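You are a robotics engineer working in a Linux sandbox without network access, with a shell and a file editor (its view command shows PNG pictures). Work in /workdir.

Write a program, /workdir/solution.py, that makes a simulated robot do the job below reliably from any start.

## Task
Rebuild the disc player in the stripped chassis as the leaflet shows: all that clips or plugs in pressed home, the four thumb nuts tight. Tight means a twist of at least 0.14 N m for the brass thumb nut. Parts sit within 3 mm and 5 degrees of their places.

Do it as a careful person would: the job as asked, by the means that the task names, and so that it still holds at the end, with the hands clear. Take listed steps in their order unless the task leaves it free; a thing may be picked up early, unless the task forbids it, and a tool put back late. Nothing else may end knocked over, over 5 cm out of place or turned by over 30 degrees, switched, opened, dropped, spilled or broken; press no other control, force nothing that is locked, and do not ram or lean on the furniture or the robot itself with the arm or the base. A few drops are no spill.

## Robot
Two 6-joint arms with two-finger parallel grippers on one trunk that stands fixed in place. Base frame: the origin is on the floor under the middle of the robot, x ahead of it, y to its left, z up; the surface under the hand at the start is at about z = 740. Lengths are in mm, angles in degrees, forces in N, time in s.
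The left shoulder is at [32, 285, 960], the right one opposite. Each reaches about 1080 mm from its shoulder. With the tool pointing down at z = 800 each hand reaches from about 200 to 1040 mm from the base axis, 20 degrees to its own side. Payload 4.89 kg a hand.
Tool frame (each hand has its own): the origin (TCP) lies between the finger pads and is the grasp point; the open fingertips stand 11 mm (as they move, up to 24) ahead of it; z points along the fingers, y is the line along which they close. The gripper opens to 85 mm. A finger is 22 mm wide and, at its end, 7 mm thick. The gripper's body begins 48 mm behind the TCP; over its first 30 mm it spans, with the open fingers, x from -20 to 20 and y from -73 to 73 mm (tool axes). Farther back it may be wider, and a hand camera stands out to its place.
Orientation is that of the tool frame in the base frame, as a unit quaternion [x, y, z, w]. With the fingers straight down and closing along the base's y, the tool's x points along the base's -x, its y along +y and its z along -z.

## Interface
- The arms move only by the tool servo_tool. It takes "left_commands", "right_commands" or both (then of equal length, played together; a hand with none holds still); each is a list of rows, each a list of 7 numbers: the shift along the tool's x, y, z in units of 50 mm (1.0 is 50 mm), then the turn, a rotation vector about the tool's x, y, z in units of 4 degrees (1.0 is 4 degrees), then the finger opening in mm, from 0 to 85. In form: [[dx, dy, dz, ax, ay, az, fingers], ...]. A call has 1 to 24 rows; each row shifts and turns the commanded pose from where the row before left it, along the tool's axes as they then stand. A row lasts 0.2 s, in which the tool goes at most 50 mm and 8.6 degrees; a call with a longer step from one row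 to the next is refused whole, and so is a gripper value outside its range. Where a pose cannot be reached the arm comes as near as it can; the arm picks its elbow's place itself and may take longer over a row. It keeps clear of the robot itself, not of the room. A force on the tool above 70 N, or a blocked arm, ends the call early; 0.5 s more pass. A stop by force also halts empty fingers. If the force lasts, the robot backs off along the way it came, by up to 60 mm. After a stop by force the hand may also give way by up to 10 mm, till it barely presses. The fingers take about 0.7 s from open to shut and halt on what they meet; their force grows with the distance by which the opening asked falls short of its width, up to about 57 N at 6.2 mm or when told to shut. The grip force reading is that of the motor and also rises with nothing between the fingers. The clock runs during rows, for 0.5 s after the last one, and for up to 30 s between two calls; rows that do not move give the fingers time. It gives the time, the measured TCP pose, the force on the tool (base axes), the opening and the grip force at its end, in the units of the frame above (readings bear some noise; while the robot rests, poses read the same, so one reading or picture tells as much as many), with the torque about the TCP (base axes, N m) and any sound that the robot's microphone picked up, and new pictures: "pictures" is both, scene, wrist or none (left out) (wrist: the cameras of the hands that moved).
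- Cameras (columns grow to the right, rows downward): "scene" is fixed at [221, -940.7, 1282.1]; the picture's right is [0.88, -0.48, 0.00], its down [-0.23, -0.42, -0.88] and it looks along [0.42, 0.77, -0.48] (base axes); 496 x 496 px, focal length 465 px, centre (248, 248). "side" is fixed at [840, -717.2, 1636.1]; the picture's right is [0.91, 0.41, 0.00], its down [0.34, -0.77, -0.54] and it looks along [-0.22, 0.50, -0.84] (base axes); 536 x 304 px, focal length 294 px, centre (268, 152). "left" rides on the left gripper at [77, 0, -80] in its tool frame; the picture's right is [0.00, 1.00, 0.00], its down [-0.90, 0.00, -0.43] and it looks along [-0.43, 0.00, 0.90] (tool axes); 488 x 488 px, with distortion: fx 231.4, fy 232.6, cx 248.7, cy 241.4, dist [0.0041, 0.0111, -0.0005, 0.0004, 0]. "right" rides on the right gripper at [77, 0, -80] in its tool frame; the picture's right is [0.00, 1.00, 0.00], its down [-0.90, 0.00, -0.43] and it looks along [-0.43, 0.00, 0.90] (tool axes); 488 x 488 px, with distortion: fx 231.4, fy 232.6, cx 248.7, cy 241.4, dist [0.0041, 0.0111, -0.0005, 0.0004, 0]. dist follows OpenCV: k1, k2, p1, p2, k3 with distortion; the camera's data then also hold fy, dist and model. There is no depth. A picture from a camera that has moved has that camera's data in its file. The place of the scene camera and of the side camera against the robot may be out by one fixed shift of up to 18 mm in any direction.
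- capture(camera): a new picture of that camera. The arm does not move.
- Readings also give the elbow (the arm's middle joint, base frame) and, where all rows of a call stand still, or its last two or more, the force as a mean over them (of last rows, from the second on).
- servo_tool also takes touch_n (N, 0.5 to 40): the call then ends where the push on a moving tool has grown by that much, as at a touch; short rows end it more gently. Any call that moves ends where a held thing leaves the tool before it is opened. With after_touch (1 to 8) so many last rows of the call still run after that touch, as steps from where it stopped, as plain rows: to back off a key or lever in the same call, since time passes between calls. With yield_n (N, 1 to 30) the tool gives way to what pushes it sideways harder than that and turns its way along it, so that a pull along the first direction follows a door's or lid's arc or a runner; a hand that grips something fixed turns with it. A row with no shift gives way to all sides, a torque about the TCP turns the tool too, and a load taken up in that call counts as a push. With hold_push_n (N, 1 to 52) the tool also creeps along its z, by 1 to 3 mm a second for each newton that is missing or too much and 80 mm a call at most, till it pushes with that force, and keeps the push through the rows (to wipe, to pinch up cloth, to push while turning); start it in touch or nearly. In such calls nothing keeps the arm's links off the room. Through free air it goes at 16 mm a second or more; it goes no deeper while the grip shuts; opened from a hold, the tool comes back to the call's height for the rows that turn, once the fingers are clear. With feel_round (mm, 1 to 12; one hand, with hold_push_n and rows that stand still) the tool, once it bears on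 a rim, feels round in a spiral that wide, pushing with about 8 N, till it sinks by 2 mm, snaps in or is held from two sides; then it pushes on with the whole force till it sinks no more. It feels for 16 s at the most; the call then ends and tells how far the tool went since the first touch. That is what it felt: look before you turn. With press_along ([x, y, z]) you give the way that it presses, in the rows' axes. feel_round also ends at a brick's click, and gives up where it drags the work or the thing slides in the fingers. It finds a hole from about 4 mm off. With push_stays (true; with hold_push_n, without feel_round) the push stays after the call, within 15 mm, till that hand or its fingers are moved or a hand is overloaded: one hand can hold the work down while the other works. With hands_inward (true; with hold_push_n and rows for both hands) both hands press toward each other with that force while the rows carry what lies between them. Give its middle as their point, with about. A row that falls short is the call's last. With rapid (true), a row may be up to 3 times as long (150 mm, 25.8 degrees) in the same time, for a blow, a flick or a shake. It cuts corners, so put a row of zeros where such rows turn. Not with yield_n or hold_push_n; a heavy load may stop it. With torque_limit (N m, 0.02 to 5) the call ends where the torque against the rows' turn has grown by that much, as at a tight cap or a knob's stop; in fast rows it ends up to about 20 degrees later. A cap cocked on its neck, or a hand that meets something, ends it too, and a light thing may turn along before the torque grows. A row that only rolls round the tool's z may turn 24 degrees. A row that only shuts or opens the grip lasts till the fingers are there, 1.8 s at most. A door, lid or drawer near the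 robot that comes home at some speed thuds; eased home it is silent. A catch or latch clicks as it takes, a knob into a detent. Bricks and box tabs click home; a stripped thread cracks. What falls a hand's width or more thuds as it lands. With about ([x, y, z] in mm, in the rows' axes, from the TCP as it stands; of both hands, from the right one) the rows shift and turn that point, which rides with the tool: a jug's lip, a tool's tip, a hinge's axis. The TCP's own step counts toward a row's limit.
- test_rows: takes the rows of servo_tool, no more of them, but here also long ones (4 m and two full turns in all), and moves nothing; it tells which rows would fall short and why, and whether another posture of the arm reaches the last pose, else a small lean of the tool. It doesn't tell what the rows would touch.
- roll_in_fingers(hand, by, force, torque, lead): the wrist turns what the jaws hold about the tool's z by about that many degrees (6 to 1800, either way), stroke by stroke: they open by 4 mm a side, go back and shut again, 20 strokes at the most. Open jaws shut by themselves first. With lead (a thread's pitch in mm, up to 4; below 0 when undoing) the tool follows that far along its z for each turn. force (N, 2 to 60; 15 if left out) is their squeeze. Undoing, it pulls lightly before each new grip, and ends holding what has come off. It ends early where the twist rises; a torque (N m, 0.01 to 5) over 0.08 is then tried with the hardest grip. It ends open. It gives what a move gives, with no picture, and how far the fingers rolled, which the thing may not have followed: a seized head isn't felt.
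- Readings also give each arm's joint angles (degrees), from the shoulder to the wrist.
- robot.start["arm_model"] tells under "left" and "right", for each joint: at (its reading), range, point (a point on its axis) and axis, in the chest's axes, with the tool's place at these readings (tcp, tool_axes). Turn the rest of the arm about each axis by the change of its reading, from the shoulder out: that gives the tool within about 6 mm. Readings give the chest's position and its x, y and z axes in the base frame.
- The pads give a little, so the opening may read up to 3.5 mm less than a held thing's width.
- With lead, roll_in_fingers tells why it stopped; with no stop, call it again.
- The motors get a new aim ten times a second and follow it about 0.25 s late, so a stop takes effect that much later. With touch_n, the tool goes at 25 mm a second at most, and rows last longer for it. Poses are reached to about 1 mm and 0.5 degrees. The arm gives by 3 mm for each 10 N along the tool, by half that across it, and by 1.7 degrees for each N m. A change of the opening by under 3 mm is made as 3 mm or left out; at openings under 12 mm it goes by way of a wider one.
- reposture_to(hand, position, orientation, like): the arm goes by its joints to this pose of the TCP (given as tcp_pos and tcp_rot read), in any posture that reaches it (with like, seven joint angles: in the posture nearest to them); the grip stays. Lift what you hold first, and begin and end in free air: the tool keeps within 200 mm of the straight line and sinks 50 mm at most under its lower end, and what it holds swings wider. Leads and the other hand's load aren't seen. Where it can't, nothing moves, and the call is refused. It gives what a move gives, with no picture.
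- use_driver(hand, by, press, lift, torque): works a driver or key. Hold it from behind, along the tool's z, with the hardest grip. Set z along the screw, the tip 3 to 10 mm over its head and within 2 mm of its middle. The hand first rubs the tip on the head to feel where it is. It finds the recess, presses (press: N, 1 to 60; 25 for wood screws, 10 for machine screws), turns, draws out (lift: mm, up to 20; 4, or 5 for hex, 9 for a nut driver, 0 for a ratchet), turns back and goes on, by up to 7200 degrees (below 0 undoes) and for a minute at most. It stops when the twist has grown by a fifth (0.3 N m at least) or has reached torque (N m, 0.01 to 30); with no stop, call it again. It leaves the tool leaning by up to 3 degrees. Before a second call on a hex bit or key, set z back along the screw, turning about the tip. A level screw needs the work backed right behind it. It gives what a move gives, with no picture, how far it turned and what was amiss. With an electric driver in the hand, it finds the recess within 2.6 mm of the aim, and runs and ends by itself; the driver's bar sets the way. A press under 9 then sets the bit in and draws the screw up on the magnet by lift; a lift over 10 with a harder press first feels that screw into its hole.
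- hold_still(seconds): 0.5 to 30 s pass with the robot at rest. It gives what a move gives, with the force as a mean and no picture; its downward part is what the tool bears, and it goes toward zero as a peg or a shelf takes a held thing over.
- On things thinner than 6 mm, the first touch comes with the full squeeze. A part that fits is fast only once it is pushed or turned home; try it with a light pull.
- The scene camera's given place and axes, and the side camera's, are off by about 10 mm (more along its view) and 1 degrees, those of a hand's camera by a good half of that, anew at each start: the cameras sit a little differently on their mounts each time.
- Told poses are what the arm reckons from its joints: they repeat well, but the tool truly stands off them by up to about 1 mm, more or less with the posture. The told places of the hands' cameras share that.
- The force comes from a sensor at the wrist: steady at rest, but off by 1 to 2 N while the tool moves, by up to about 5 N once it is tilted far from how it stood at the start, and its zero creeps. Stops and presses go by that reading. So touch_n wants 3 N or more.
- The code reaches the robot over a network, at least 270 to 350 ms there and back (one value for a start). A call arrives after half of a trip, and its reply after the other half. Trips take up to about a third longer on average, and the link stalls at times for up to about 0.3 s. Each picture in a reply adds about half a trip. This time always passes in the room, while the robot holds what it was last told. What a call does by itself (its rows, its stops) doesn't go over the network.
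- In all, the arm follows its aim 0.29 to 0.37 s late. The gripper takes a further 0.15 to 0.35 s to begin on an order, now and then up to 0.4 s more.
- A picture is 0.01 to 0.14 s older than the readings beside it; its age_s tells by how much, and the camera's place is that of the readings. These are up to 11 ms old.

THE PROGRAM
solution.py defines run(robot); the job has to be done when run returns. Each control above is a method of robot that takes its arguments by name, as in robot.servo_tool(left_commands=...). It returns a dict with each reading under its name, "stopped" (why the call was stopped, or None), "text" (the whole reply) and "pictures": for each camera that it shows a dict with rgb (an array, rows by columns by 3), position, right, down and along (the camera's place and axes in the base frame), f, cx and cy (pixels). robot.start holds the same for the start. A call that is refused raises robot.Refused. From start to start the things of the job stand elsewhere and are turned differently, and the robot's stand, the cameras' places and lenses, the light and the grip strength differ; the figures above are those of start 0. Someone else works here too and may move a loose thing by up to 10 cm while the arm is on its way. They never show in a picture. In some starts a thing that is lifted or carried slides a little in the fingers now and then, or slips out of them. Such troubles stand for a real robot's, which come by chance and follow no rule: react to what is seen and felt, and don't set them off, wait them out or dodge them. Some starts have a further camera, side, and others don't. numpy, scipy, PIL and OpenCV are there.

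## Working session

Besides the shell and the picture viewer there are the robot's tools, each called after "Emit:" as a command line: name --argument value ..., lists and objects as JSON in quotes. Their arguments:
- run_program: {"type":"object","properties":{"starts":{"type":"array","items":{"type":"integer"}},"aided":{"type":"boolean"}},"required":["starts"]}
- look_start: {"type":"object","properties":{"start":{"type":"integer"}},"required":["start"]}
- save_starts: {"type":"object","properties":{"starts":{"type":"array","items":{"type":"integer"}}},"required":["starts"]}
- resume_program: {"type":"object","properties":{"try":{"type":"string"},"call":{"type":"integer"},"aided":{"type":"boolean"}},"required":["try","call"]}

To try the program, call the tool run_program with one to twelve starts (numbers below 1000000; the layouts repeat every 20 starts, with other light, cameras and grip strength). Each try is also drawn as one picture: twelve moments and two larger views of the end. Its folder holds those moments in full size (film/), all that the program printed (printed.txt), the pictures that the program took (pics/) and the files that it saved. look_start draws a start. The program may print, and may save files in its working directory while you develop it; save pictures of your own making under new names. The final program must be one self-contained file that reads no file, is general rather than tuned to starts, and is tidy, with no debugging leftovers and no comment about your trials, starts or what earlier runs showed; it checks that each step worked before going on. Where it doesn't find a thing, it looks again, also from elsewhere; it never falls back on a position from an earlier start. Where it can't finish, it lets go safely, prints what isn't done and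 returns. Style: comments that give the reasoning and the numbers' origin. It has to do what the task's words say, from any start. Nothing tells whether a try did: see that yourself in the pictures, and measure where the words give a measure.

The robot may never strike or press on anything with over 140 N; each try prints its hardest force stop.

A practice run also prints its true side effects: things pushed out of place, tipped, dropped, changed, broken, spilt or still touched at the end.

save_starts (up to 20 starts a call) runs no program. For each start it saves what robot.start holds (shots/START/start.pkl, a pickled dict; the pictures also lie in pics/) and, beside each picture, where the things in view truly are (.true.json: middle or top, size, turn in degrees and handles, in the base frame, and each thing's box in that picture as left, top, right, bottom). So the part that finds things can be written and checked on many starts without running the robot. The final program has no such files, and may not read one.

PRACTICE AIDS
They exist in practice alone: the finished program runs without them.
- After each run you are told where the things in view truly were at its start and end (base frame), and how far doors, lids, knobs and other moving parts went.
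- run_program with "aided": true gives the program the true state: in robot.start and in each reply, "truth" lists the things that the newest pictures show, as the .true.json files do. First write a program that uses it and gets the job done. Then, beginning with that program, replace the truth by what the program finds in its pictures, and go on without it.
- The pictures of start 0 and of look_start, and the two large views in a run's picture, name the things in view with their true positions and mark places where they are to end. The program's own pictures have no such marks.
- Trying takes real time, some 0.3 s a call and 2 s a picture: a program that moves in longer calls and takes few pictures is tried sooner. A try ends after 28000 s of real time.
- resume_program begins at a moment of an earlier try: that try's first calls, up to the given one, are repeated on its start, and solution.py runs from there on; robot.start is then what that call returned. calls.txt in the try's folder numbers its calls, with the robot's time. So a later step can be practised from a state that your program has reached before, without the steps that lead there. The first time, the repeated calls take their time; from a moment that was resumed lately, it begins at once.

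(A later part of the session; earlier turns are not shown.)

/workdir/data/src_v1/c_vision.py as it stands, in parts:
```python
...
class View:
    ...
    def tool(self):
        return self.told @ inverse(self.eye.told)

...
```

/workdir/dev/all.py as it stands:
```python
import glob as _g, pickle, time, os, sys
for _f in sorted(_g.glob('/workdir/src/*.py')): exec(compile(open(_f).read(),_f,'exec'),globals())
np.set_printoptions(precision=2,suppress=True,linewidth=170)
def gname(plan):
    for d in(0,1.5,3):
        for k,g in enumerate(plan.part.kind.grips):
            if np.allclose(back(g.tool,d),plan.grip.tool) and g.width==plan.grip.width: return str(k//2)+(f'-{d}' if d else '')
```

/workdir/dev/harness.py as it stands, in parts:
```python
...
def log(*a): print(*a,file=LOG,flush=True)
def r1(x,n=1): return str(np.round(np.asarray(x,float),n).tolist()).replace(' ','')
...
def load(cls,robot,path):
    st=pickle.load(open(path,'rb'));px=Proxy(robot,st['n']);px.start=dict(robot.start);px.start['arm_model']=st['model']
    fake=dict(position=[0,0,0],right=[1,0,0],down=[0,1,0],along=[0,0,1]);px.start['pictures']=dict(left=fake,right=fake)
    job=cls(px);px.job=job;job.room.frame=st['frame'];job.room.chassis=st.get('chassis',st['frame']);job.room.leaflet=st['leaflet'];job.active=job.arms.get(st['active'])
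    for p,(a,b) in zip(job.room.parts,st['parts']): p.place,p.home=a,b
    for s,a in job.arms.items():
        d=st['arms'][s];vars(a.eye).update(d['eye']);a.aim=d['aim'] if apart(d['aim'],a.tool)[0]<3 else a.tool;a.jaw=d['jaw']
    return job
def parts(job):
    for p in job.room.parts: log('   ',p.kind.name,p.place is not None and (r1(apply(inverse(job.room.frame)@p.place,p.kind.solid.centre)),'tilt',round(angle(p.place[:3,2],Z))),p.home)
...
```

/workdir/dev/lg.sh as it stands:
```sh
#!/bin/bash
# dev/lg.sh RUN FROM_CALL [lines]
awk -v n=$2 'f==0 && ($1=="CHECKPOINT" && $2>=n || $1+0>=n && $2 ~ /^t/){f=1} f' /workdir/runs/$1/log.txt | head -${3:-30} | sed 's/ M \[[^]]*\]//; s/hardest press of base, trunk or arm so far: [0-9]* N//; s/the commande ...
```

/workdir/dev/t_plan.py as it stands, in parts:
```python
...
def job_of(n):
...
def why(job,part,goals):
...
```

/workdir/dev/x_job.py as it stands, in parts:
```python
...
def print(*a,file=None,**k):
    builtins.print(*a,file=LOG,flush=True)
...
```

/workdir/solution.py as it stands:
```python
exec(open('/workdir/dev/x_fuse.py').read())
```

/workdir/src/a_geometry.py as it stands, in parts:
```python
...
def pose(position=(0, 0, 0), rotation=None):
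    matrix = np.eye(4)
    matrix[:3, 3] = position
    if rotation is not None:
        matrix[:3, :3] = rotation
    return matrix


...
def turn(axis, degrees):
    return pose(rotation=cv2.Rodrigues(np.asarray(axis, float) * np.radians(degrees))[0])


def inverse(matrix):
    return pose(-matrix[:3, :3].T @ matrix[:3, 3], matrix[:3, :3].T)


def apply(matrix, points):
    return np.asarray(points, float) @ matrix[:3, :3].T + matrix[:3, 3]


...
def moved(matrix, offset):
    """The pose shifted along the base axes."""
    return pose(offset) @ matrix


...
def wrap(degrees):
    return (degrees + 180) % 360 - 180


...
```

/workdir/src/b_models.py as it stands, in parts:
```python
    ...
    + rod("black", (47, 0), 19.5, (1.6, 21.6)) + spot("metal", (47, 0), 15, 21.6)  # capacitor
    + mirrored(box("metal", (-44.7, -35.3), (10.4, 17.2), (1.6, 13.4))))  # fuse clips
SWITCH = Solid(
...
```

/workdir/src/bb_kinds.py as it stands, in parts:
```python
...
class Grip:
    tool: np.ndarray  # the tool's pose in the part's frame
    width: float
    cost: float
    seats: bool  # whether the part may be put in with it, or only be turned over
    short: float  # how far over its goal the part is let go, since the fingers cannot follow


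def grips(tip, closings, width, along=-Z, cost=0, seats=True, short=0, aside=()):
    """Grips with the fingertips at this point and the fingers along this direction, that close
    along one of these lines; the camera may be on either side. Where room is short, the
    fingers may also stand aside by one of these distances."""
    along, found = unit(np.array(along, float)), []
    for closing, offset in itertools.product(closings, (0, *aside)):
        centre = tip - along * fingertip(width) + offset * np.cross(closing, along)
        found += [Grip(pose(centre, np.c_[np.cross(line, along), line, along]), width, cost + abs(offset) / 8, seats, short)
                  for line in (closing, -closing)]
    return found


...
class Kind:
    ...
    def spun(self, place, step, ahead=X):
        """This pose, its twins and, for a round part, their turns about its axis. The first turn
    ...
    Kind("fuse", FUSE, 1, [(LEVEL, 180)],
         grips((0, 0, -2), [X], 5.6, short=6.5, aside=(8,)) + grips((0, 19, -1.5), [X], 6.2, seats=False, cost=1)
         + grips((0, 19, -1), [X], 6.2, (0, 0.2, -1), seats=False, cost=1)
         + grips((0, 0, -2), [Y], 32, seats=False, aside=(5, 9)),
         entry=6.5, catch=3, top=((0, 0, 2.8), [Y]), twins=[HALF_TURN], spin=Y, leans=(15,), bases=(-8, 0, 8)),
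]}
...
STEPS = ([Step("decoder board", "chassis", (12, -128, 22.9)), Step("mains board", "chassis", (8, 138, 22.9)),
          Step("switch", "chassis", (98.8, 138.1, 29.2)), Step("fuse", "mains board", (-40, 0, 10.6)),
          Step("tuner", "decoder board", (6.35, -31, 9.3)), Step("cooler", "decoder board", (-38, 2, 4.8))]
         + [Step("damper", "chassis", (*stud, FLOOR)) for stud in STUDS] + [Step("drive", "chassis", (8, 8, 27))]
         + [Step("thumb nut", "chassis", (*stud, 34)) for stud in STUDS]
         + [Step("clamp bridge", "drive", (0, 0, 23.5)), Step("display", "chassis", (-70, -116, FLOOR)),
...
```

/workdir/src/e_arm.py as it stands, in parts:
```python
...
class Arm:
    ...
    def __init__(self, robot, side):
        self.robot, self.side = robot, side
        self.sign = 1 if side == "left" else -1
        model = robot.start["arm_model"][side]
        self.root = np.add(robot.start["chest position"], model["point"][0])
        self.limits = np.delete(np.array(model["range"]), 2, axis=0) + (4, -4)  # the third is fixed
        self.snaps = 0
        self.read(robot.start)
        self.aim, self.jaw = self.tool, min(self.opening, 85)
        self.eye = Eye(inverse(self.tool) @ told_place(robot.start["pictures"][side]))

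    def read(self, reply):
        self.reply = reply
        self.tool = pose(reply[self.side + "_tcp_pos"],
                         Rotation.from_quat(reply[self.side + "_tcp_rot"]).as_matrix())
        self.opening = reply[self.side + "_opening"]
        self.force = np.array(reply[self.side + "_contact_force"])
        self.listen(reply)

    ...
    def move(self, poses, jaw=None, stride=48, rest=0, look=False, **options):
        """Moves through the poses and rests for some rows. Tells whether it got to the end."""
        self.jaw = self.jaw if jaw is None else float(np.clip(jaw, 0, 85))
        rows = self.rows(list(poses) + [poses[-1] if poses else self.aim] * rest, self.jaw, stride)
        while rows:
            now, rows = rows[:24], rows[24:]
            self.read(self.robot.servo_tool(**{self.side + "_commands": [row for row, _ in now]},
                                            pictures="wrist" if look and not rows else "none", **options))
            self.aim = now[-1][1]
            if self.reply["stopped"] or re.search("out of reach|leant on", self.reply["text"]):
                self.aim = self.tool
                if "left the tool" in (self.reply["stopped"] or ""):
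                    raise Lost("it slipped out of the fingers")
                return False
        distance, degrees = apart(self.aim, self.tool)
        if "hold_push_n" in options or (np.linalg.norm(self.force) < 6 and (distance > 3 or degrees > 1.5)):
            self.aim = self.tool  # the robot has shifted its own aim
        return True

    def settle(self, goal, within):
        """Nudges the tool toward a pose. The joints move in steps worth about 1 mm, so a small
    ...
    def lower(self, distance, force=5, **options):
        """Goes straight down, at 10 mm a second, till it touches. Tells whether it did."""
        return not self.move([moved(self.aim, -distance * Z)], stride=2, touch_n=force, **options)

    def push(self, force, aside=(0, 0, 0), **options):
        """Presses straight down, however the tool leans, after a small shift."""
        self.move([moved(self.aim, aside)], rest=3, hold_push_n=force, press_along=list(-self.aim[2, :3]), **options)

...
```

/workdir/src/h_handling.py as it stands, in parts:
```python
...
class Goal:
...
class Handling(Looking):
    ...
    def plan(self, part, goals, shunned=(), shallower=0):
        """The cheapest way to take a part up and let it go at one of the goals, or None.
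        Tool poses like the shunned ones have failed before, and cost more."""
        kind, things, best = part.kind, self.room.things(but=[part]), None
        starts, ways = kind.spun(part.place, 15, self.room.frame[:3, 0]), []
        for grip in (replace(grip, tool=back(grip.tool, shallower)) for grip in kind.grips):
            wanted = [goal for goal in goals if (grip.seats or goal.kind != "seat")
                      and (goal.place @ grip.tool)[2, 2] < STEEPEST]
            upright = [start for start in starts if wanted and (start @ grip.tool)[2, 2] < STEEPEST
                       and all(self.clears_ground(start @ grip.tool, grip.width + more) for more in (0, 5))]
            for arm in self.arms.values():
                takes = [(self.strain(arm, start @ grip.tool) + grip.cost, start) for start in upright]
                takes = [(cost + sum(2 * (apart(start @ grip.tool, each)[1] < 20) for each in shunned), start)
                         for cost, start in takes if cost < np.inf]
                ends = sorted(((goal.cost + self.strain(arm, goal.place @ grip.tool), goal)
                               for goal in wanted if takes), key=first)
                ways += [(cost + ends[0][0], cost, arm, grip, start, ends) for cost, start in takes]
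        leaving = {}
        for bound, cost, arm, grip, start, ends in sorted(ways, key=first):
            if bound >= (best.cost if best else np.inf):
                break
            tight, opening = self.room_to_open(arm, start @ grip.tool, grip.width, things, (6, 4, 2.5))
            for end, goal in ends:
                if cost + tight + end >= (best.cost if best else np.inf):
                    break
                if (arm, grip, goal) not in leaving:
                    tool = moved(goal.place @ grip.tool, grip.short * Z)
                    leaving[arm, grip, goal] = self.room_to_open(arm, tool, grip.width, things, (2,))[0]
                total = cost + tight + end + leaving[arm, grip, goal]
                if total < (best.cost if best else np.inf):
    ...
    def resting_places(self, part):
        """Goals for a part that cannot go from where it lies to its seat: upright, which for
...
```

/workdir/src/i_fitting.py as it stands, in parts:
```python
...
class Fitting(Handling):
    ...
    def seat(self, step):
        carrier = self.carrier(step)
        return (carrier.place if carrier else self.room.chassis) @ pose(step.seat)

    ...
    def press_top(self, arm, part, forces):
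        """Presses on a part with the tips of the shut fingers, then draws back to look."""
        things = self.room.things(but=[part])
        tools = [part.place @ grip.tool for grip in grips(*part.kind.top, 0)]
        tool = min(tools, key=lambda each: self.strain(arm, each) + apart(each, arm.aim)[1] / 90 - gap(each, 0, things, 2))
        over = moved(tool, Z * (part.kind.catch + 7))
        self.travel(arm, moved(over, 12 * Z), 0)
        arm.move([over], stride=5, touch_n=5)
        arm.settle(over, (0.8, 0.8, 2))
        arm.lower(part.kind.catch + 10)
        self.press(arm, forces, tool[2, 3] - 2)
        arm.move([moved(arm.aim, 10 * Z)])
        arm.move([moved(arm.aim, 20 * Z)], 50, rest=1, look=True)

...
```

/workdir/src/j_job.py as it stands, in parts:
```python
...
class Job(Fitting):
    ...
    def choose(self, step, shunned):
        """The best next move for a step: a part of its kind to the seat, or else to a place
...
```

Emit:
resume_program --try "024_start43" --call 127 --aided true

```text
start 43: the program ran to its end; ended at 383 s after 29 calls; force stops 0; side effects: dp chassis is still touched; picture: runs/026_start43/film.png
truly, at the start (base frame, mm): stripped player chassis middle [627.0, -25.0, 777.0], turned -90.0 degrees; mains switch block middle [848.0, 428.0, 754.0], turned -69.0 degrees; blue rubber damper middle [606.0, 384.0, 754.0], turned -70.0 degrees; blue rubber damper middle [468.0, 241.0, 746.0], turned -103.0 degrees; blue rubber damper middle [676.0, 429.0, 747.0], turned 50.0 degrees; blue rubber damper middle [783.0, 373.0, 754.0], turned 33.0 degrees; black disc drive middle [597.0, 260.0, 764.0], turned -90.0 degrees; blue display board middle [804.0, -407.0, 753.0], turned -17.0 degrees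; black front panel middle [784.0, 15.0, 771.0], turned -90.0 degrees; brown mains board middle [734.0, 265.0, 762.0], turned 0.0 degrees; green decoder board middle [600.0, -287.0, 762.0], turned -90.0 degrees; white ceramic fuse middle [802.0, 318.0, 751.0], turned -2.0 degrees; finned cooler middle [709.0, -287.0, 758.0], turned 93.0 degrees; tuner module middle [718.0, -365.0, 754.0], turned -45.0 degrees; brass thumb nut middle [588.0, -412.0, 754.0], turned 66.0 degrees; brass thumb nut middle [537.0, -462.0, 754.0], turned 78.0 degrees
truly, at the end (base frame, mm): stripped player chassis middle [627.0, -25.0, 777.0], turned -90.0 degrees; mains switch block middle [720.0, 113.0, 791.0], turned -90.0 degrees; blue rubber damper middle [606.0, 384.0, 754.0], turned -70.0 degrees; blue rubber damper middle [468.0, 241.0, 746.0], turned -103.0 degrees; blue rubber damper middle [783.0, 373.0, 754.0], turned 33.0 degrees; black disc drive middle [597.0, 260.0, 764.0], turned -90.0 degrees; blue display board middle [804.0, -407.0, 753.0], turned -16.0 degrees; black front panel middle [784.0, 15.0, 771.0], turned -90.0 degrees; brown mains board middle [635.0, 113.0, 785.0], turned -90.0 degrees; green decoder board middle [642.0, -153.0, 785.0], turned -90.0 degrees; white ceramic fuse middle [595.0, 112.0, 783.0], turned -90.0 degrees; finned cooler middle [709.0, -287.0, 758.0], turned 93.0 degrees; tuner module middle [718.0, -365.0, 754.0], turned -47.0 degrees; brass thumb nut middle [588.0, -412.0, 754.0], turned 66.0 degrees; brass thumb nut middle [537.0, -462.0, 754.0], turned 78.0 degrees; brass thumb nut middle [651.0, -379.0, 754.0], turned -100.0 degrees
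```

```bash
cd /workdir; cut -c1-220 runs/026_start43/log.txt | sed "s/ M \[[^]]*\]//; s/'size': .32.0, 6.0, 6.0., //"
```

```text
   TRUTH start left [-0.08,-1.55,6.2] {'yaw': -90.0, 'tilt': 2, 'foot_top_z': [783.0, 790.0]} []
  113 t344 l 14r j0  @ [-31.2,138.7,81.6] F [0.8,-0.3,0.7] o 0.0 35.6 
  114 t346 l 3r j0 {'touch_n': 5} @ [-31.0,138.5,69.8] F [0.7,-0.5,0.2] o 0.0 35.4 
seated tool [-31.2,138.3,60.1]
  115 t348 l 7r j0 {'touch_n': 3} @ [-30.7,138.7,64.3] F [0.5,-0.5,0.5] o 0.0 35.0 r6 TOUCH
   TRUTH touch left [-0.08,-1.55,4.2] {'yaw': -90.0, 'tilt': 4, 'foot_top_z': [782.0, 789.0]} []
  116 t350 l 4r j0 {'hold_push_n': 4} @ [-30.7,138.6,64.2] F [-0.3,0.0,4.4] o 0.0 34.3 
   TRUTH 4 left [-0.08,-1.55,4.2] {'yaw': -90.0, 'tilt': 4, 'foot_top_z': [782.0, 789.0]} []
  117 t352 l 4r j0 {'hold_push_n': 4} @ [-30.7,137.0,64.1] F [0.9,2.1,3.9] o 0.0 33.3 
   TRUTH -2.5 left [-0.08,-1.55,4.2] {'yaw': -90.0, 'tilt': 4, 'foot_top_z': [782.0, 789.0]} []
  118 t355 l 7r j0 {'hold_push_n': 4} @ [-30.7,139.4,64.0] F [0.3,-3.1,3.6] o 0.0 34.5 
   TRUTH 5 left [-0.08,-1.55,4.2] {'yaw': -90.0, 'tilt': 4, 'foot_top_z': [782.0, 789.0]} []
  119 t357 l 4r j0 {'hold_push_n': 4} @ [-30.7,139.2,64.0] F [0.6,1.6,4.6] o 0.0 33.2 
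   TRUTH -2.5 left [-0.08,-1.55,4.2] {'yaw': -90.0, 'tilt': 4, 'foot_top_z': [782.0, 789.0]} []
  120 t359 l 4r j0 {'hold_push_n': 10} @ [-30.6,139.2,63.5] F [-1.2,3.4,10.3] o 0.0 34.0 
  121 t361 l 4r j0 {'hold_push_n': 14} @ [-30.6,139.4,62.9] F [-2.3,3.9,13.7] o 0.0 34.3 
  122 t363 l 4r j0 {'hold_push_n': 18} @ [-30.5,139.7,61.6] F [-2.0,0.6,17.3] o 0.0 34.2 
  123 t365 l 4r j0 {'hold_push_n': 22} @ [-30.5,139.7,61.5] F [-3.1,1.1,21.7] o 0.0 33.5 
  124 t366 l 4r j0 {'hold_push_n': 26} @ [-30.6,139.8,61.4] F [-1.9,0.5,26.1] o 0.0 33.5 
  125 t368 l 4r j0 {'hold_push_n': 30} @ [-30.5,139.8,61.5] F [-2.2,0.2,28.9] o 0.0 34.1 
  126 t370 l 4r j0 {'hold_push_n': 34} @ [-30.4,139.8,61.4] F [-2.0,1.2,30.8] o 0.0 34.2 
  127 t372 l 4r j0 {'hold_push_n': 38} @ [-30.5,139.9,61.4] F [-2.0,0.9,40.2] o 0.0 33.8 
  128 t374 l 4r j0 {'hold_push_n': 42} @ [-30.4,139.9,61.3] F [-2.5,1.3,41.7] o 0.0 34.1 
  129 t375 l 4r j0 {'hold_push_n': 46} @ [-30.4,139.9,61.3] F [-4.4,2.2,47.8] o 0.0 34.0 
  130 t377 l 4r j0 {'hold_push_n': 50} @ [-30.4,139.9,61.2] F [-2.3,1.2,50.2] o 0.0 34.5 
   TRUTH 50 left [-0.08,-1.55,2.2] {'yaw': -90.0, 'tilt': 8, 'foot_top_z': [778.0, 788.0]} []
  131 t380 l 6r j0  @ [-30.4,140.0,61.5] F [4.6,-1.6,23.3] o 0.0 34.2 
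   TRUTH off left [-0.08,-1.55,2.2] {'yaw': -90.0, 'tilt': 7, 'foot_top_z': [778.0, 788.0]} []
  132 t382 l 2r j50  @ [-34.0,140.3,70.8] F [-0.2,-0.8,-0.4] o 50.0 0.1 
   TRUTH end left [-0.08,-1.55,2.2] {'yaw': -90.0, 'tilt': 6, 'foot_top_z': [779.0, 788.0]} []
```

```bash
cd /workdir && cat > dev/x_fuse2.py <<'E'
exec(open('/workdir/dev/harness.py').read())
def run(robot):
    job=load(Job,robot,'/workdir/runs/021_start43/ck112.pkl');arm=job.arms[1];job.active=arm;arm.aim=arm.tool;arm.jaw=0
    part=job.room.parts[3];part.place=job.seat(STEPS[3]);base=arm.tool.copy();F=inverse(job.room.frame);job.robot.job=job
    def tr():
        t=[t for t in robot.capture(camera='left')['truth'] if 'fuse' in t['name']]
        return t and (r1(np.array(t[0]['centre'])-part.place[:3,3],1),t[0].get('tilt'),t[0].get('foot_top_z'))
    for dx,dy in [(0,y) for y in (-1.5,-.7,0,.4,.8,1.2,1.6,2,2.5,3,3.7)]+[(-1.5,1.2),(1.5,1.2)]:
        g=moved(base,(dx,dy,2.5));arm.move([moved(arm.aim,6*Z)]);arm.move([g],stride=3);arm.settle(g,(.3,.2,1));arm.lower(6,3);z0=apply(F,arm.tool[:3,3]);arm.push(8)
        log('PROBE',dx,dy,r1(z0),r1(apply(F,arm.tool[:3,3])),r1(arm.force),r1(arm.reply['left_moment'],2),tr())
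E
echo "exec(open('/workdir/dev/x_fuse2.py').read())" > solution.py
```

```text
(no output)
```

Emit:
resume_program --try "024_start43" --call 125 --aided true

```text
start 43: the program ran to its end; ended at 465 s after 106 calls; force stops 0; side effects: dp power is still touched; dp fuse is still touched; picture: runs/027_start43/film.png
truly, at the start (base frame, mm): stripped player chassis middle [627.0, -25.0, 777.0], turned -90.0 degrees; mains switch block middle [848.0, 428.0, 754.0], turned -69.0 degrees; blue rubber damper middle [606.0, 384.0, 754.0], turned -70.0 degrees; blue rubber damper middle [468.0, 241.0, 746.0], turned -103.0 degrees; blue rubber damper middle [676.0, 429.0, 747.0], turned 50.0 degrees; blue rubber damper middle [783.0, 373.0, 754.0], turned 33.0 degrees; black disc drive middle [597.0, 260.0, 764.0], turned -90.0 degrees; blue display board middle [804.0, -407.0, 753.0], turned -17.0 degrees; black front panel middle [784.0, 15.0, 771.0], turned -90.0 degrees; brown mains board middle [734.0, 265.0, 762.0], turned 0.0 degrees; green decoder board middle [600.0, -287.0, 762.0], turned -90.0 degrees; white ceramic fuse middle [802.0, 318.0, 751.0], turned -2.0 degrees; finned cooler middle [709.0, -287.0, 758.0], turned 93.0 degrees; tuner module middle [718.0, -365.0, 754.0], turned -45.0 degrees; brass thumb nut middle [588.0, -412.0, 754.0], turned 66.0 degrees; brass thumb nut middle [537.0, -462.0, 754.0], turned 78.0 degrees
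truly, at the end (base frame, mm): stripped player chassis middle [627.0, -25.0, 777.0], turned -90.0 degrees; mains switch block middle [720.0, 113.0, 791.0], turned -90.0 degrees; blue rubber damper middle [606.0, 384.0, 754.0], turned -70.0 degrees; blue rubber damper middle [468.0, 241.0, 746.0], turned -103.0 degrees; blue rubber damper middle [783.0, 373.0, 754.0], turned 33.0 degrees; black disc drive middle [597.0, 260.0, 764.0], turned -90.0 degrees; blue display board middle [804.0, -407.0, 753.0], turned -16.0 degrees; black front panel middle [784.0, 15.0, 771.0], turned -90.0 degrees; brown mains board middle [635.0, 113.0, 785.0], turned -90.0 degrees; green decoder board middle [642.0, -153.0, 785.0], turned -90.0 degrees; white ceramic fuse middle [597.0, 113.0, 787.0], turned -90.0 degrees; finned cooler middle [709.0, -287.0, 758.0], turned 93.0 degrees; tuner module middle [718.0, -365.0, 754.0], turned -75.0 degrees; brass thumb nut middle [588.0, -412.0, 754.0], turned 66.0 degrees; brass thumb nut middle [537.0, -462.0, 754.0], turned 78.0 degrees; brass thumb nut middle [651.0, -379.0, 754.0], turned -100.0 degrees
```

```bash
cd /workdir; grep PROBE runs/027_start43/log.txt
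```

```text
PROBE 0 -1.5 [-31.1,137.4,60.8] [-31.1,137.4,60.6] [-1.7,0.4,7.0] [-0.04,0.02,0.01] ('[-0.1,-2.6,6.2]', 2, [783.0, 790.0])
PROBE 0 -0.7 [-31.0,138.0,60.9] [-31.0,138.1,60.6] [-2.0,0.9,8.6] [-0.06,0.1,-0.01] ('[-0.1,-1.6,5.2]', 2, [783.0, 790.0])
PROBE 0 0 [-30.8,139.1,61.6] [-30.8,139.0,61.4] [-0.7,-0.2,7.7] [0.19,0.2,0.01] ('[0.9,-1.6,6.2]', 2, [784.0, 791.0])
PROBE 0 0.4 [-30.8,139.1,61.5] [-30.8,139.1,61.3] [-1.4,0.9,7.0] [0.08,0.09,0.02] ('[-0.1,-1.6,6.2]', 2, [784.0, 791.0])
PROBE 0 0.8 [-30.8,140.1,61.7] [-30.8,140.1,61.5] [-1.6,0.7,6.7] [0.07,0.09,0.01] ('[0.9,-0.6,6.2]', 2, [784.0, 791.0])
PROBE 0 1.2 [-31.1,139.2,61.7] [-31.2,139.1,61.5] [-2.1,0.7,7.1] [0.11,-0.03,0.03] ('[-0.1,-1.6,6.2]', 2, [784.0, 791.0])
PROBE 0 1.6 [-30.9,140.8,61.9] [-30.9,140.8,61.7] [-1.4,0.9,7.2] [0.03,0.08,0.01] ('[-0.1,0.4,6.2]', 2, [784.0, 791.0])
PROBE 0 2 [-31.0,140.8,61.7] [-31.0,140.8,61.5] [-1.9,1.3,7.4] [0.02,0.03,0.02] ('[-0.1,0.4,6.2]', 2, [784.0, 791.0])
PROBE 0 2.5 [-30.8,141.4,61.8] [-30.8,141.4,61.6] [-2.2,1.0,9.0] [0.03,0.07,0.02] ('[0.9,1.4,6.2]', 2, [784.0, 791.0])
PROBE 0 3 [-30.9,142.5,61.9] [-30.8,142.4,61.7] [-1.6,0.5,7.7] [0.07,0.06,0.02] ('[-0.1,2.4,6.2]', 2, [784.0, 791.0])
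PROBE 0 3.7 [-31.7,142.7,61.5] [-31.8,142.5,61.2] [-5.1,1.9,7.2] [0.12,0.12,0.06] ('[-1.1,2.4,6.2]', 2, [784.0, 791.0])
PROBE -1.5 1.2 [-32.5,139.9,61.5] [-32.5,139.9,61.2] [-1.0,0.7,7.6] [0.06,0.07,0.02] ('[-1.1,-0.6,6.2]', 2, [783.0, 791.0])
PROBE 1.5 1.2 [-29.1,139.8,61.6] [-29.1,139.8,61.2] [-2.1,0.8,7.4] [0.05,0.0,0.03] ('[1.9,-0.6,6.2]', 2, [783.0, 791.0])
```

```bash
cd /workdir && python - <<'E'
def sub(f,a,b):
    s=open(f).read();assert s.count(a)==1,(f,a,s.count(a));open(f,'w').write(s.replace(a,b))
sub('src/bb_kinds.py','''         grips((0, 0, -2), [X], 5.6, short=6.5, aside=(8,)) + grips((0, 19, -1.5), [X], 6.2, seats=False, cost=1)
         + grips((0, 19, -1), [X], 6.2, (0, 0.2, -1), seats=False, cost=1)
         + grips((0, 0, -2), [Y], 32, seats=False, aside=(5, 9)),
''','''         # Held by its ends it is centred lengthwise, and the clips' end stops leave it under 1 mm.
         grips((0, 0, -2), [Y], 32, short=5.5, aside=(5, 8)) + grips((0, 0, -2), [X], 5.6, seats=False, aside=(8,))
         + grips((0, 19, -1.5), [X], 6.2, seats=False, cost=1) + grips((0, 19, -1), [X], 6.2, (0, 0.2, -1), seats=False, cost=1),
''')
sub('src/e_arm.py','''        if "hold_push_n" in options or (np.linalg.norm(self.force) < 6 and (distance > 3 or degrees > 1.5)):
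            self.aim = self.tool  # the robot has shifted its own aim
''','''        pushing, free = "hold_push_n" in options, np.linalg.norm(self.force) < 6
        if pushing or (free and (self.bent or distance > 3 or degrees > 1.5)):
            self.aim = self.tool  # the robot has shifted its own aim
        self.bent = pushing or (self.bent and not free)
''')
sub('src/e_arm.py','''        self.snaps = 0
''','''        self.snaps, self.bent = 0, False
''')
sub('src/i_fitting.py','''        arm.move([moved(arm.aim, 10 * Z)])
''','''        arm.move([moved(arm.aim, (10 + 0.45 * arm.force[2]) * Z)])  # the arm first unbends
''')
sub('src/b_models.py','(10.4, 17.2), (1.6, 13.4))','(10.4, 17.2), (1.6, 13.7))')
E
(python dev/t_plan.py 20 21 22 23 24 25 26 27 28 29 > /tmp/p1.txt 2>&1 &) ; python dev/t_plan.py 30 31 32 33 34 35 36 37 38 39 > /tmp/p2.txt 2>&1; sleep 20; cat /tmp/p1.txt /tmp/p2.txt | grep -o "^[0-9]* \|fuse:[^ ]*" | tr '\n' ' '
```

```text
0  1  fuse:l5m1.9>l0s2.0 2  3  4  5  6  fuse:l0-1.5m0.9>l0s1.6 7  fuse:l5-1.5m2.6>l0s2.0 8  fuse:l2s3.1 9  10  11  12  13  14  15  16  17  18  19  
```

```bash
cd /workdir && cat > dev/t_f.py <<'E'
import sys;A=sys.argv[1:];sys.argv=sys.argv[:1]
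exec(open('/workdir/dev/t_plan.py').read())
for n in map(int,A):
    job=job_of(n);p=job.room.parts[3];L=inverse(job.room.frame)@p.place
    for q,s in zip(job.room.parts[:3],STEPS): q.place=job.seat(s);q.home=True
    print(n-20,L[:3,3],L[:3,1],'leaflet',job.room.leaflet[:3,3]);why(job,p,[Goal(g,0,'seat') for g in p.kind.spun(job.seat(STEPS[3]),30)]+job.resting_places(p))
E
python dev/t_f.py 21 26 27 28 29 | cut -c1-150; W=170 dev/lg.sh 021_start46 92 42 | grep -v "fit#" | head -24
```

```text
1 [224.11 283.25  -5.13] [-0.72  0.69 -0.  ] leaflet [218.74  -0.71  -4.3 ]
    grip 0 {'GROUND-5': 12, 'arm': 8, 'GROUND-4': 8, 'reach': 4, 'SWITCH-11': 2} False -> {'ok': 34, 'reach': 28, 'CHASSIS-9': 4, 'SWITCH-11': 2}
    grip 1 {'arm': 8, 'GROUND-4': 8, 'GROUND-5': 6, 'GROUND-6': 4, 'reach': 4} False -> {'ok': 34, 'reach': 28, 'CHASSIS-9': 2, 'CHASSIS-7': 2}
    grip 2 {'arm': 8, 'GROUND-3': 5, 'GROUND-8': 4, 'GROUND-5': 4, 'reach': 4} False -> {'ok': 34, 'reach': 28, 'CHASSIS-9': 2, 'CHASSIS-4': 2}
    grip 3 {'arm': 8, 'GROUND-2': 6, 'PANEL-20': 4, 'PANEL-8': 4, 'GROUND-4': 4} False -> {'reach': 26, 'ok': 22}
    grip 4 {'arm': 8, 'GROUND-4': 6, 'PANEL-8': 4, 'reach': 4, 'GROUND-2': 3} True -> {'reach': 26, 'ok': 22}
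    grip 5 {'GROUND-5': 8, 'arm': 6, 'reach': 6, 'GROUND-4': 4, 'GROUND-1': 3} True -> {'reach': 26, 'ok': 22}
    grip 6 {'arm': 6, 'reach': 6, 'PANEL-8': 4, 'GROUND-5': 4, 'GROUND-2': 4} True -> {'reach': 26, 'ok': 22}
6 [215.04 250.19  -3.38] [-0.5  -0.84  0.2 ] leaflet [225.7   -9.81  -4.03]
    grip 0 {'reach': 12, 'GROUND-4': 6, 'GROUND-1': 4, 'GROUND-6': 4, 'GROUND-8': 4} False -> {'ok': 58, 'CHASSIS-9': 4, 'reach': 4, 'SWITCH-11': 2}
    grip 1 {'reach': 12, 'GROUND-5': 5, 'GROUND-1': 4, 'arm': 4, 'GROUND-2': 3} False -> {'ok': 58, 'reach': 4, 'CHASSIS-9': 2, 'CHASSIS-7': 2}
    grip 2 {'reach': 12, 'GROUND-2': 5, 'arm': 4, 'GROUND-6': 3, 'GROUND-1': 3} False -> {'ok': 58, 'reach': 4, 'CHASSIS-9': 2, 'CHASSIS-4': 2}
    grip 3 {'reach': 12, 'GROUND-5': 8, 'GROUND-2': 4, 'GROUND-3': 4, 'HOLDERS-10': 4} False -> {'ok': 46, 'reach': 2}
    grip 4 {'reach': 12, 'GROUND-5': 6, 'arm': 4, 'GROUND-3': 4, 'LEAFLET-4': 2} False -> {'ok': 46, 'reach': 2}
    grip 5 {'reach': 12, 'GROUND-5': 10, 'arm': 4, 'LEAFLET-9': 2, 'GROUND-3': 2} False -> {'ok': 46, 'reach': 2}
    grip 6 {'reach': 12, 'GROUND-5': 4, 'GROUND-4': 2, 'HOLDERS-9': 2, 'arm': 2} False -> {'ok': 46, 'reach': 2}
7 [217.   250.    -5.25] [-0.45 -0.89  0.  ] leaflet [217.44  -1.55  -3.05]
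    grip 0 {'reach': 12, 'GROUND-5': 10, 'LEAFLET-14': 4, 'GROUND-6': 4, 'arm': 4} False -> {'ok': 58, 'CHASSIS-9': 4, 'reach': 4, 'SWITCH-11': 2}
    grip 1 {'reach': 12, 'GROUND-5': 8, 'arm': 6, 'GROUND-4': 2, 'GROUND-9': 2} False -> {'ok': 58, 'reach': 4, 'CHASSIS-9': 2, 'CHASSIS-7': 2}
    grip 2 {'reach': 12, 'arm': 6, 'GROUND-4': 4, 'GROUND-3': 3, 'GROUND-5': 3} False -> {'ok': 58, 'reach': 4, 'CHASSIS-9': 2, 'CHASSIS-4': 2}
    grip 3 {'reach': 12, 'GROUND-5': 12, 'LEAFLET-15': 4, 'HOLDERS-10': 4, 'arm': 4} False -> {'ok': 46, 'reach': 2}
    grip 4 {'reach': 12, 'GROUND-5': 8, 'arm': 4, 'LEAFLET-20': 2, 'GROUND-8': 2} False -> {'ok': 46, 'reach': 2}
    grip 5 {'reach': 12, 'GROUND-5': 6, 'GROUND-8': 4, 'arm': 4, 'LEAFLET-16': 2} False -> {'ok': 46, 'reach': 2}
    grip 6 {'reach': 12, 'GROUND-5': 8, 'arm': 4, 'LEAFLET-13': 2, 'GROUND-8': 2} False -> {'ok': 38, 'reach': 10}
8 [215.8  363.57  -5.13] [-0.26 -0.97  0.  ] leaflet [218.52   0.41  -4.17]
    grip 0 {'reach': 12, 'GROUND-5': 12, 'GROUND-4': 4, 'GROUND-6': 4, 'arm': 4} False -> {'ok': 58, 'CHASSIS-9': 4, 'reach': 4, 'SWITCH-11': 2}
    grip 1 {'reach': 12, 'GROUND-3': 8, 'GROUND-5': 6, 'arm': 4, 'GROUND-9': 2} False -> {'ok': 58, 'reach': 4, 'CHASSIS-9': 2, 'CHASSIS-7': 2}
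    grip 2 {'reach': 12, 'arm': 4, 'GROUND-5': 4, 'GROUND-3': 2, 'ok': 2} True -> {'ok': 58, 'reach': 4, 'CHASSIS-9': 2, 'CHASSIS-4': 2}
    grip 3 {'reach': 12, 'GROUND-5': 12, 'GROUND-4': 4, 'GROUND-8': 4, 'arm': 4} False -> {'ok': 48}
    grip 4 {'reach': 12, 'GROUND-5': 8, 'GROUND-4': 4, 'GROUND-8': 4, 'arm': 4} False -> {'ok': 48}
    grip 5 {'reach': 12, 'GROUND-5': 10, 'GROUND-8': 4, 'arm': 4, 'GROUND-4': 2} False -> {'ok': 48}
    grip 6 {'reach': 12, 'GROUND-5': 8, 'arm': 6, 'GROUND-4': 4, 'GROUND-8': 2} False -> {'ok': 48}
9 [194.14 300.65   2.94] [-0.18  0.98 -0.  ] leaflet [227.87   3.72  -4.67]
    grip 0 {'reach': 26, 'arm': 2, 'GROUND-5': 2, 'GROUND-4': 2, 'HOLDERS-3': 2} False -> {'ok': 56, 'reach': 10, 'CHASSIS-9': 2}
    grip 1 {'reach': 26, 'HOLDERS-3': 3, 'arm': 2, 'GROUND-5': 2, 'ok': 2} True -> {'ok': 56, 'reach': 10, 'CHASSIS-9': 1, 'CHASSIS-7': 1}
    grip 2 {'reach': 26, 'ok': 3, 'arm': 2, 'GROUND-5': 2, 'HOLDERS-3': 2} True -> {'ok': 56, 'reach': 10, 'CHASSIS-9': 1, 'CHASSIS-5': 1}
    grip 3 {'reach': 16, 'HOLDERS-3': 8, 'arm': 4, 'GROUND-5': 4, 'GROUND-4': 4} False -> {'ok': 46, 'reach': 2}
    grip 4 {'reach': 16, 'arm': 4, 'GROUND-5': 4, 'GROUND-4': 4, 'HOLDERS-3': 4} False -> {'ok': 46, 'reach': 2}
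    grip 5 {'reach': 16, 'arm': 4, 'GROUND-5': 4, 'GROUND-4': 4, 'HOLDERS-3': 4} True -> {'ok': 38, 'reach': 10}
    grip 6 {'reach': 16, 'GROUND-5': 8, 'arm': 4, 'HOLDERS-3': 4, 'GROUND-2': 2} True -> {'ok': 36, 'reach': 12}
CHECKPOINT 92 step 3 fuse real 383 cpu 47
PLAN fuse 2.3 left open 18.2 grip 2-3 -> mat from [214.2,250.4,-5.5] z[0.0,0.0,1.0]
  93 t258 l 20r j85  @ [267.0,314.8,72.1] F [-0.4,0.6,-0.2] o 85.1 0.0 
   seen True [213.8,251.1,-5.8] z[0.0,-0.0,1.0] truth-belief [1.1,1.1,0.9]
  95 t263 l 3r j18  @ [233.6,263.4,44.4] F [0.1,0.5,-0.6] o 18.0 0.1 
  96 t265 l 5r j18 {'touch_n': 6} @ [227.9,266.6,20.3] F [-0.1,0.2,-0.8] o 18.0 0.0 
  98 t268 l 3r j0  @ [227.6,265.3,20.7] F [0.4,0.0,1.6] o 0.0 37.2 
  99 t270 l 1r j18  @ [227.5,265.4,19.5] F [0.1,0.7,-0.4] o 18.0 0.1 
fuse: the fingers did not close on it
  100 t272 l 6r j18 {'touch_n': 20} @ [234.2,262.0,48.6] F [-0.5,0.3,-1.0] o 18.0 0.0 
  101 t275 l 13r j85  @ [196.3,198.3,114.6] F [0.5,0.4,-0.2] o 85.1 0.0 
   look_round ['[214.6,250.4,-4.6] z[0.3,-0.1,0.9]']
PLAN fuse 2.8 left open 18.2 grip 2-3 -> mat from [214.6,250.4,-4.6] z[0.3,-0.1,0.9]
   seen True [215.2,251.3,-4.2] z[0.3,-0.1,0.9] truth-belief [0.7,0.9,-0.7]
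  107 t292 l 3r j18  @ [235.1,263.9,45.6] F [-0.1,0.3,-0.5] o 18.4 0.1 
  108 t294 l 5r j18 {'touch_n': 6} @ [229.6,266.5,21.7] F [-0.2,0.8,-0.5] o 18.4 0.2 
  111 t299 l 3r j0  @ [229.0,265.8,21.0] F [-0.2,0.3,1.2] o 0.0 37.3 
  112 t301 l 1r j18  @ [229.0,265.8,20.9] F [-0.2,0.4,-0.3] o 18.0 0.0 
fuse: the fingers did not close on it
  113 t303 l 6r j18 {'touch_n': 20} @ [236.0,262.9,49.5] F [0.6,0.4,-1.2] o 18.0 0.0 
  114 t307 l 17r j85  @ [197.3,198.6,114.2] F [0.2,0.1,-0.2] o 85.1 0.0 
   look_round ['[218.2,248.8,-5.1] z[0.3,-0.1,0.9]']
PLAN fuse 4.6 left open 11.2 grip 2-1.5 -> mat from [218.2,248.8,-5.1] z[0.3,-0.1,0.9]
   seen True [218.1,249.3,-6.7] z[0.3,-0.1,0.9] truth-belief [0.7,0.9,1.9]
```

```bash
cd /workdir && python - <<'E'
def sub(f,a,b):
    s=open(f).read();assert s.count(a)==1,(f,a,s.count(a));open(f,'w').write(s.replace(a,b))
sub('src/bb_kinds.py','''since the fingers cannot follow


def grips(tip, closings, width, along=-Z, cost=0, seats=True, short=0, aside=()):''','''since the fingers cannot follow
    spare: float  # how much less deep it still holds


def grips(tip, closings, width, along=-Z, cost=0, seats=True, short=0, aside=(), spare=3):''')
sub('src/bb_kinds.py','''cost + abs(offset) / 8, seats, short)''','''cost + abs(offset) / 8, seats, short, spare)''')
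sub('src/bb_kinds.py','''         grips((0, 0, -2), [Y], 32, short=5.5, aside=(5, 8)) + grips((0, 0, -2), [X], 5.6, seats=False, aside=(8,))
         + grips((0, 19, -1.5), [X], 6.2, seats=False, cost=1) + grips((0, 19, -1), [X], 6.2, (0, 0.2, -1), seats=False, cost=1),
''','''         grips((0, 0, -2), [Y], 32, short=5.5, aside=(5, 8), spare=1.5)
         + grips((0, 0, -2), [X], 5.8, seats=False, aside=(8, 16, 19, 22), spare=0)
         + grips((0, 19, -1), [X], 5.8, (0, 0.2, -1), seats=False, cost=2.5, spare=0),
''')
sub('src/h_handling.py','''for grip in kind.grips):
            wanted''','''for grip in kind.grips if grip.spare >= shallower):
            wanted''')
sub('src/h_handling.py','''things, (6, 4, 2.5))''','''things, (6, 4, 2.5, 1.5))''')
sub('src/h_handling.py','''for more in (0, 5))]''','''for more in (0, 3))]''')
E
cat > dev/t_f2.py <<'E'
import sys;A=sys.argv[1:];sys.argv=sys.argv[:1]
exec(open('/workdir/dev/t_plan.py').read())
rng=np.random.default_rng(0)
for n in map(int,A):
    job=job_of(n);p=job.room.parts[3];F=job.room.frame;L=inverse(F)@p.place;out=[]
    for q,s in zip(job.room.parts[:3],STEPS): q.place=job.seat(s);q.home=True
    yaw=np.degrees(np.arctan2(-L[0,1],L[1,1]))
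    for k in range(14):
        c=L[:3,3]+rng.normal(0,1.5,3);y=yaw+rng.normal(0,5 if k<8 else 25);c[2]=-5.05 if L[2,3]<0 else L[2,3]
        if c[2]<0: c[0]=max(c[0],205+16*abs(np.sin(np.radians(y)))+3*abs(np.cos(np.radians(y))))
        p.place=F@pose(c)@turn(Z,y);pl=job.choose(STEPS[3],())
        out.append(f'{gname(pl)}{pl.goal.kind[0]}/{pl.opening-pl.grip.width:.0f}' if pl else f'NONE({c[0]:.0f},{wrap(2*y)/2:.0f})')
    print(n-20,*out,flush=True)
E
python dev/t_f2.py 21 26 27 28 29
```

```text
1 4m/12 4m/12 4m/12 4m/5 4m/12 4m/12 3m/5 4m/12 3m/5 3m/12 3m/8 3m/12 0s/12 3m/8
6 6m/8 6m/5 NONE(216,-24) 7m/5 5m/8 NONE(214,-21) 5m/5 NONE(214,-24) 2s/8 1s/8 3m/3 4m/12 2s/8 7m/3
7 6m/5 2s/5 5m/8 7m/5 7m/3 7m/3 2s/8 7m/5 6m/5 NONE(216,-25) NONE(221,-64) 3m/8 6m/8 NONE(221,-64)
8 2s/12 2s/12 NONE(214,-16) NONE(215,-16) 2s/12 NONE(216,-22) 1s/12 NONE(214,-12) 1s/12 4m/5 5m/12 1s/12 4m/12 1s/12
9 1s/12 2s/12 1s/12 2s/12 1s/12 0s/12 1s/12 0s/12 2s/12 2s/12 1s/12 0s/12 1s/12 1s/12
```

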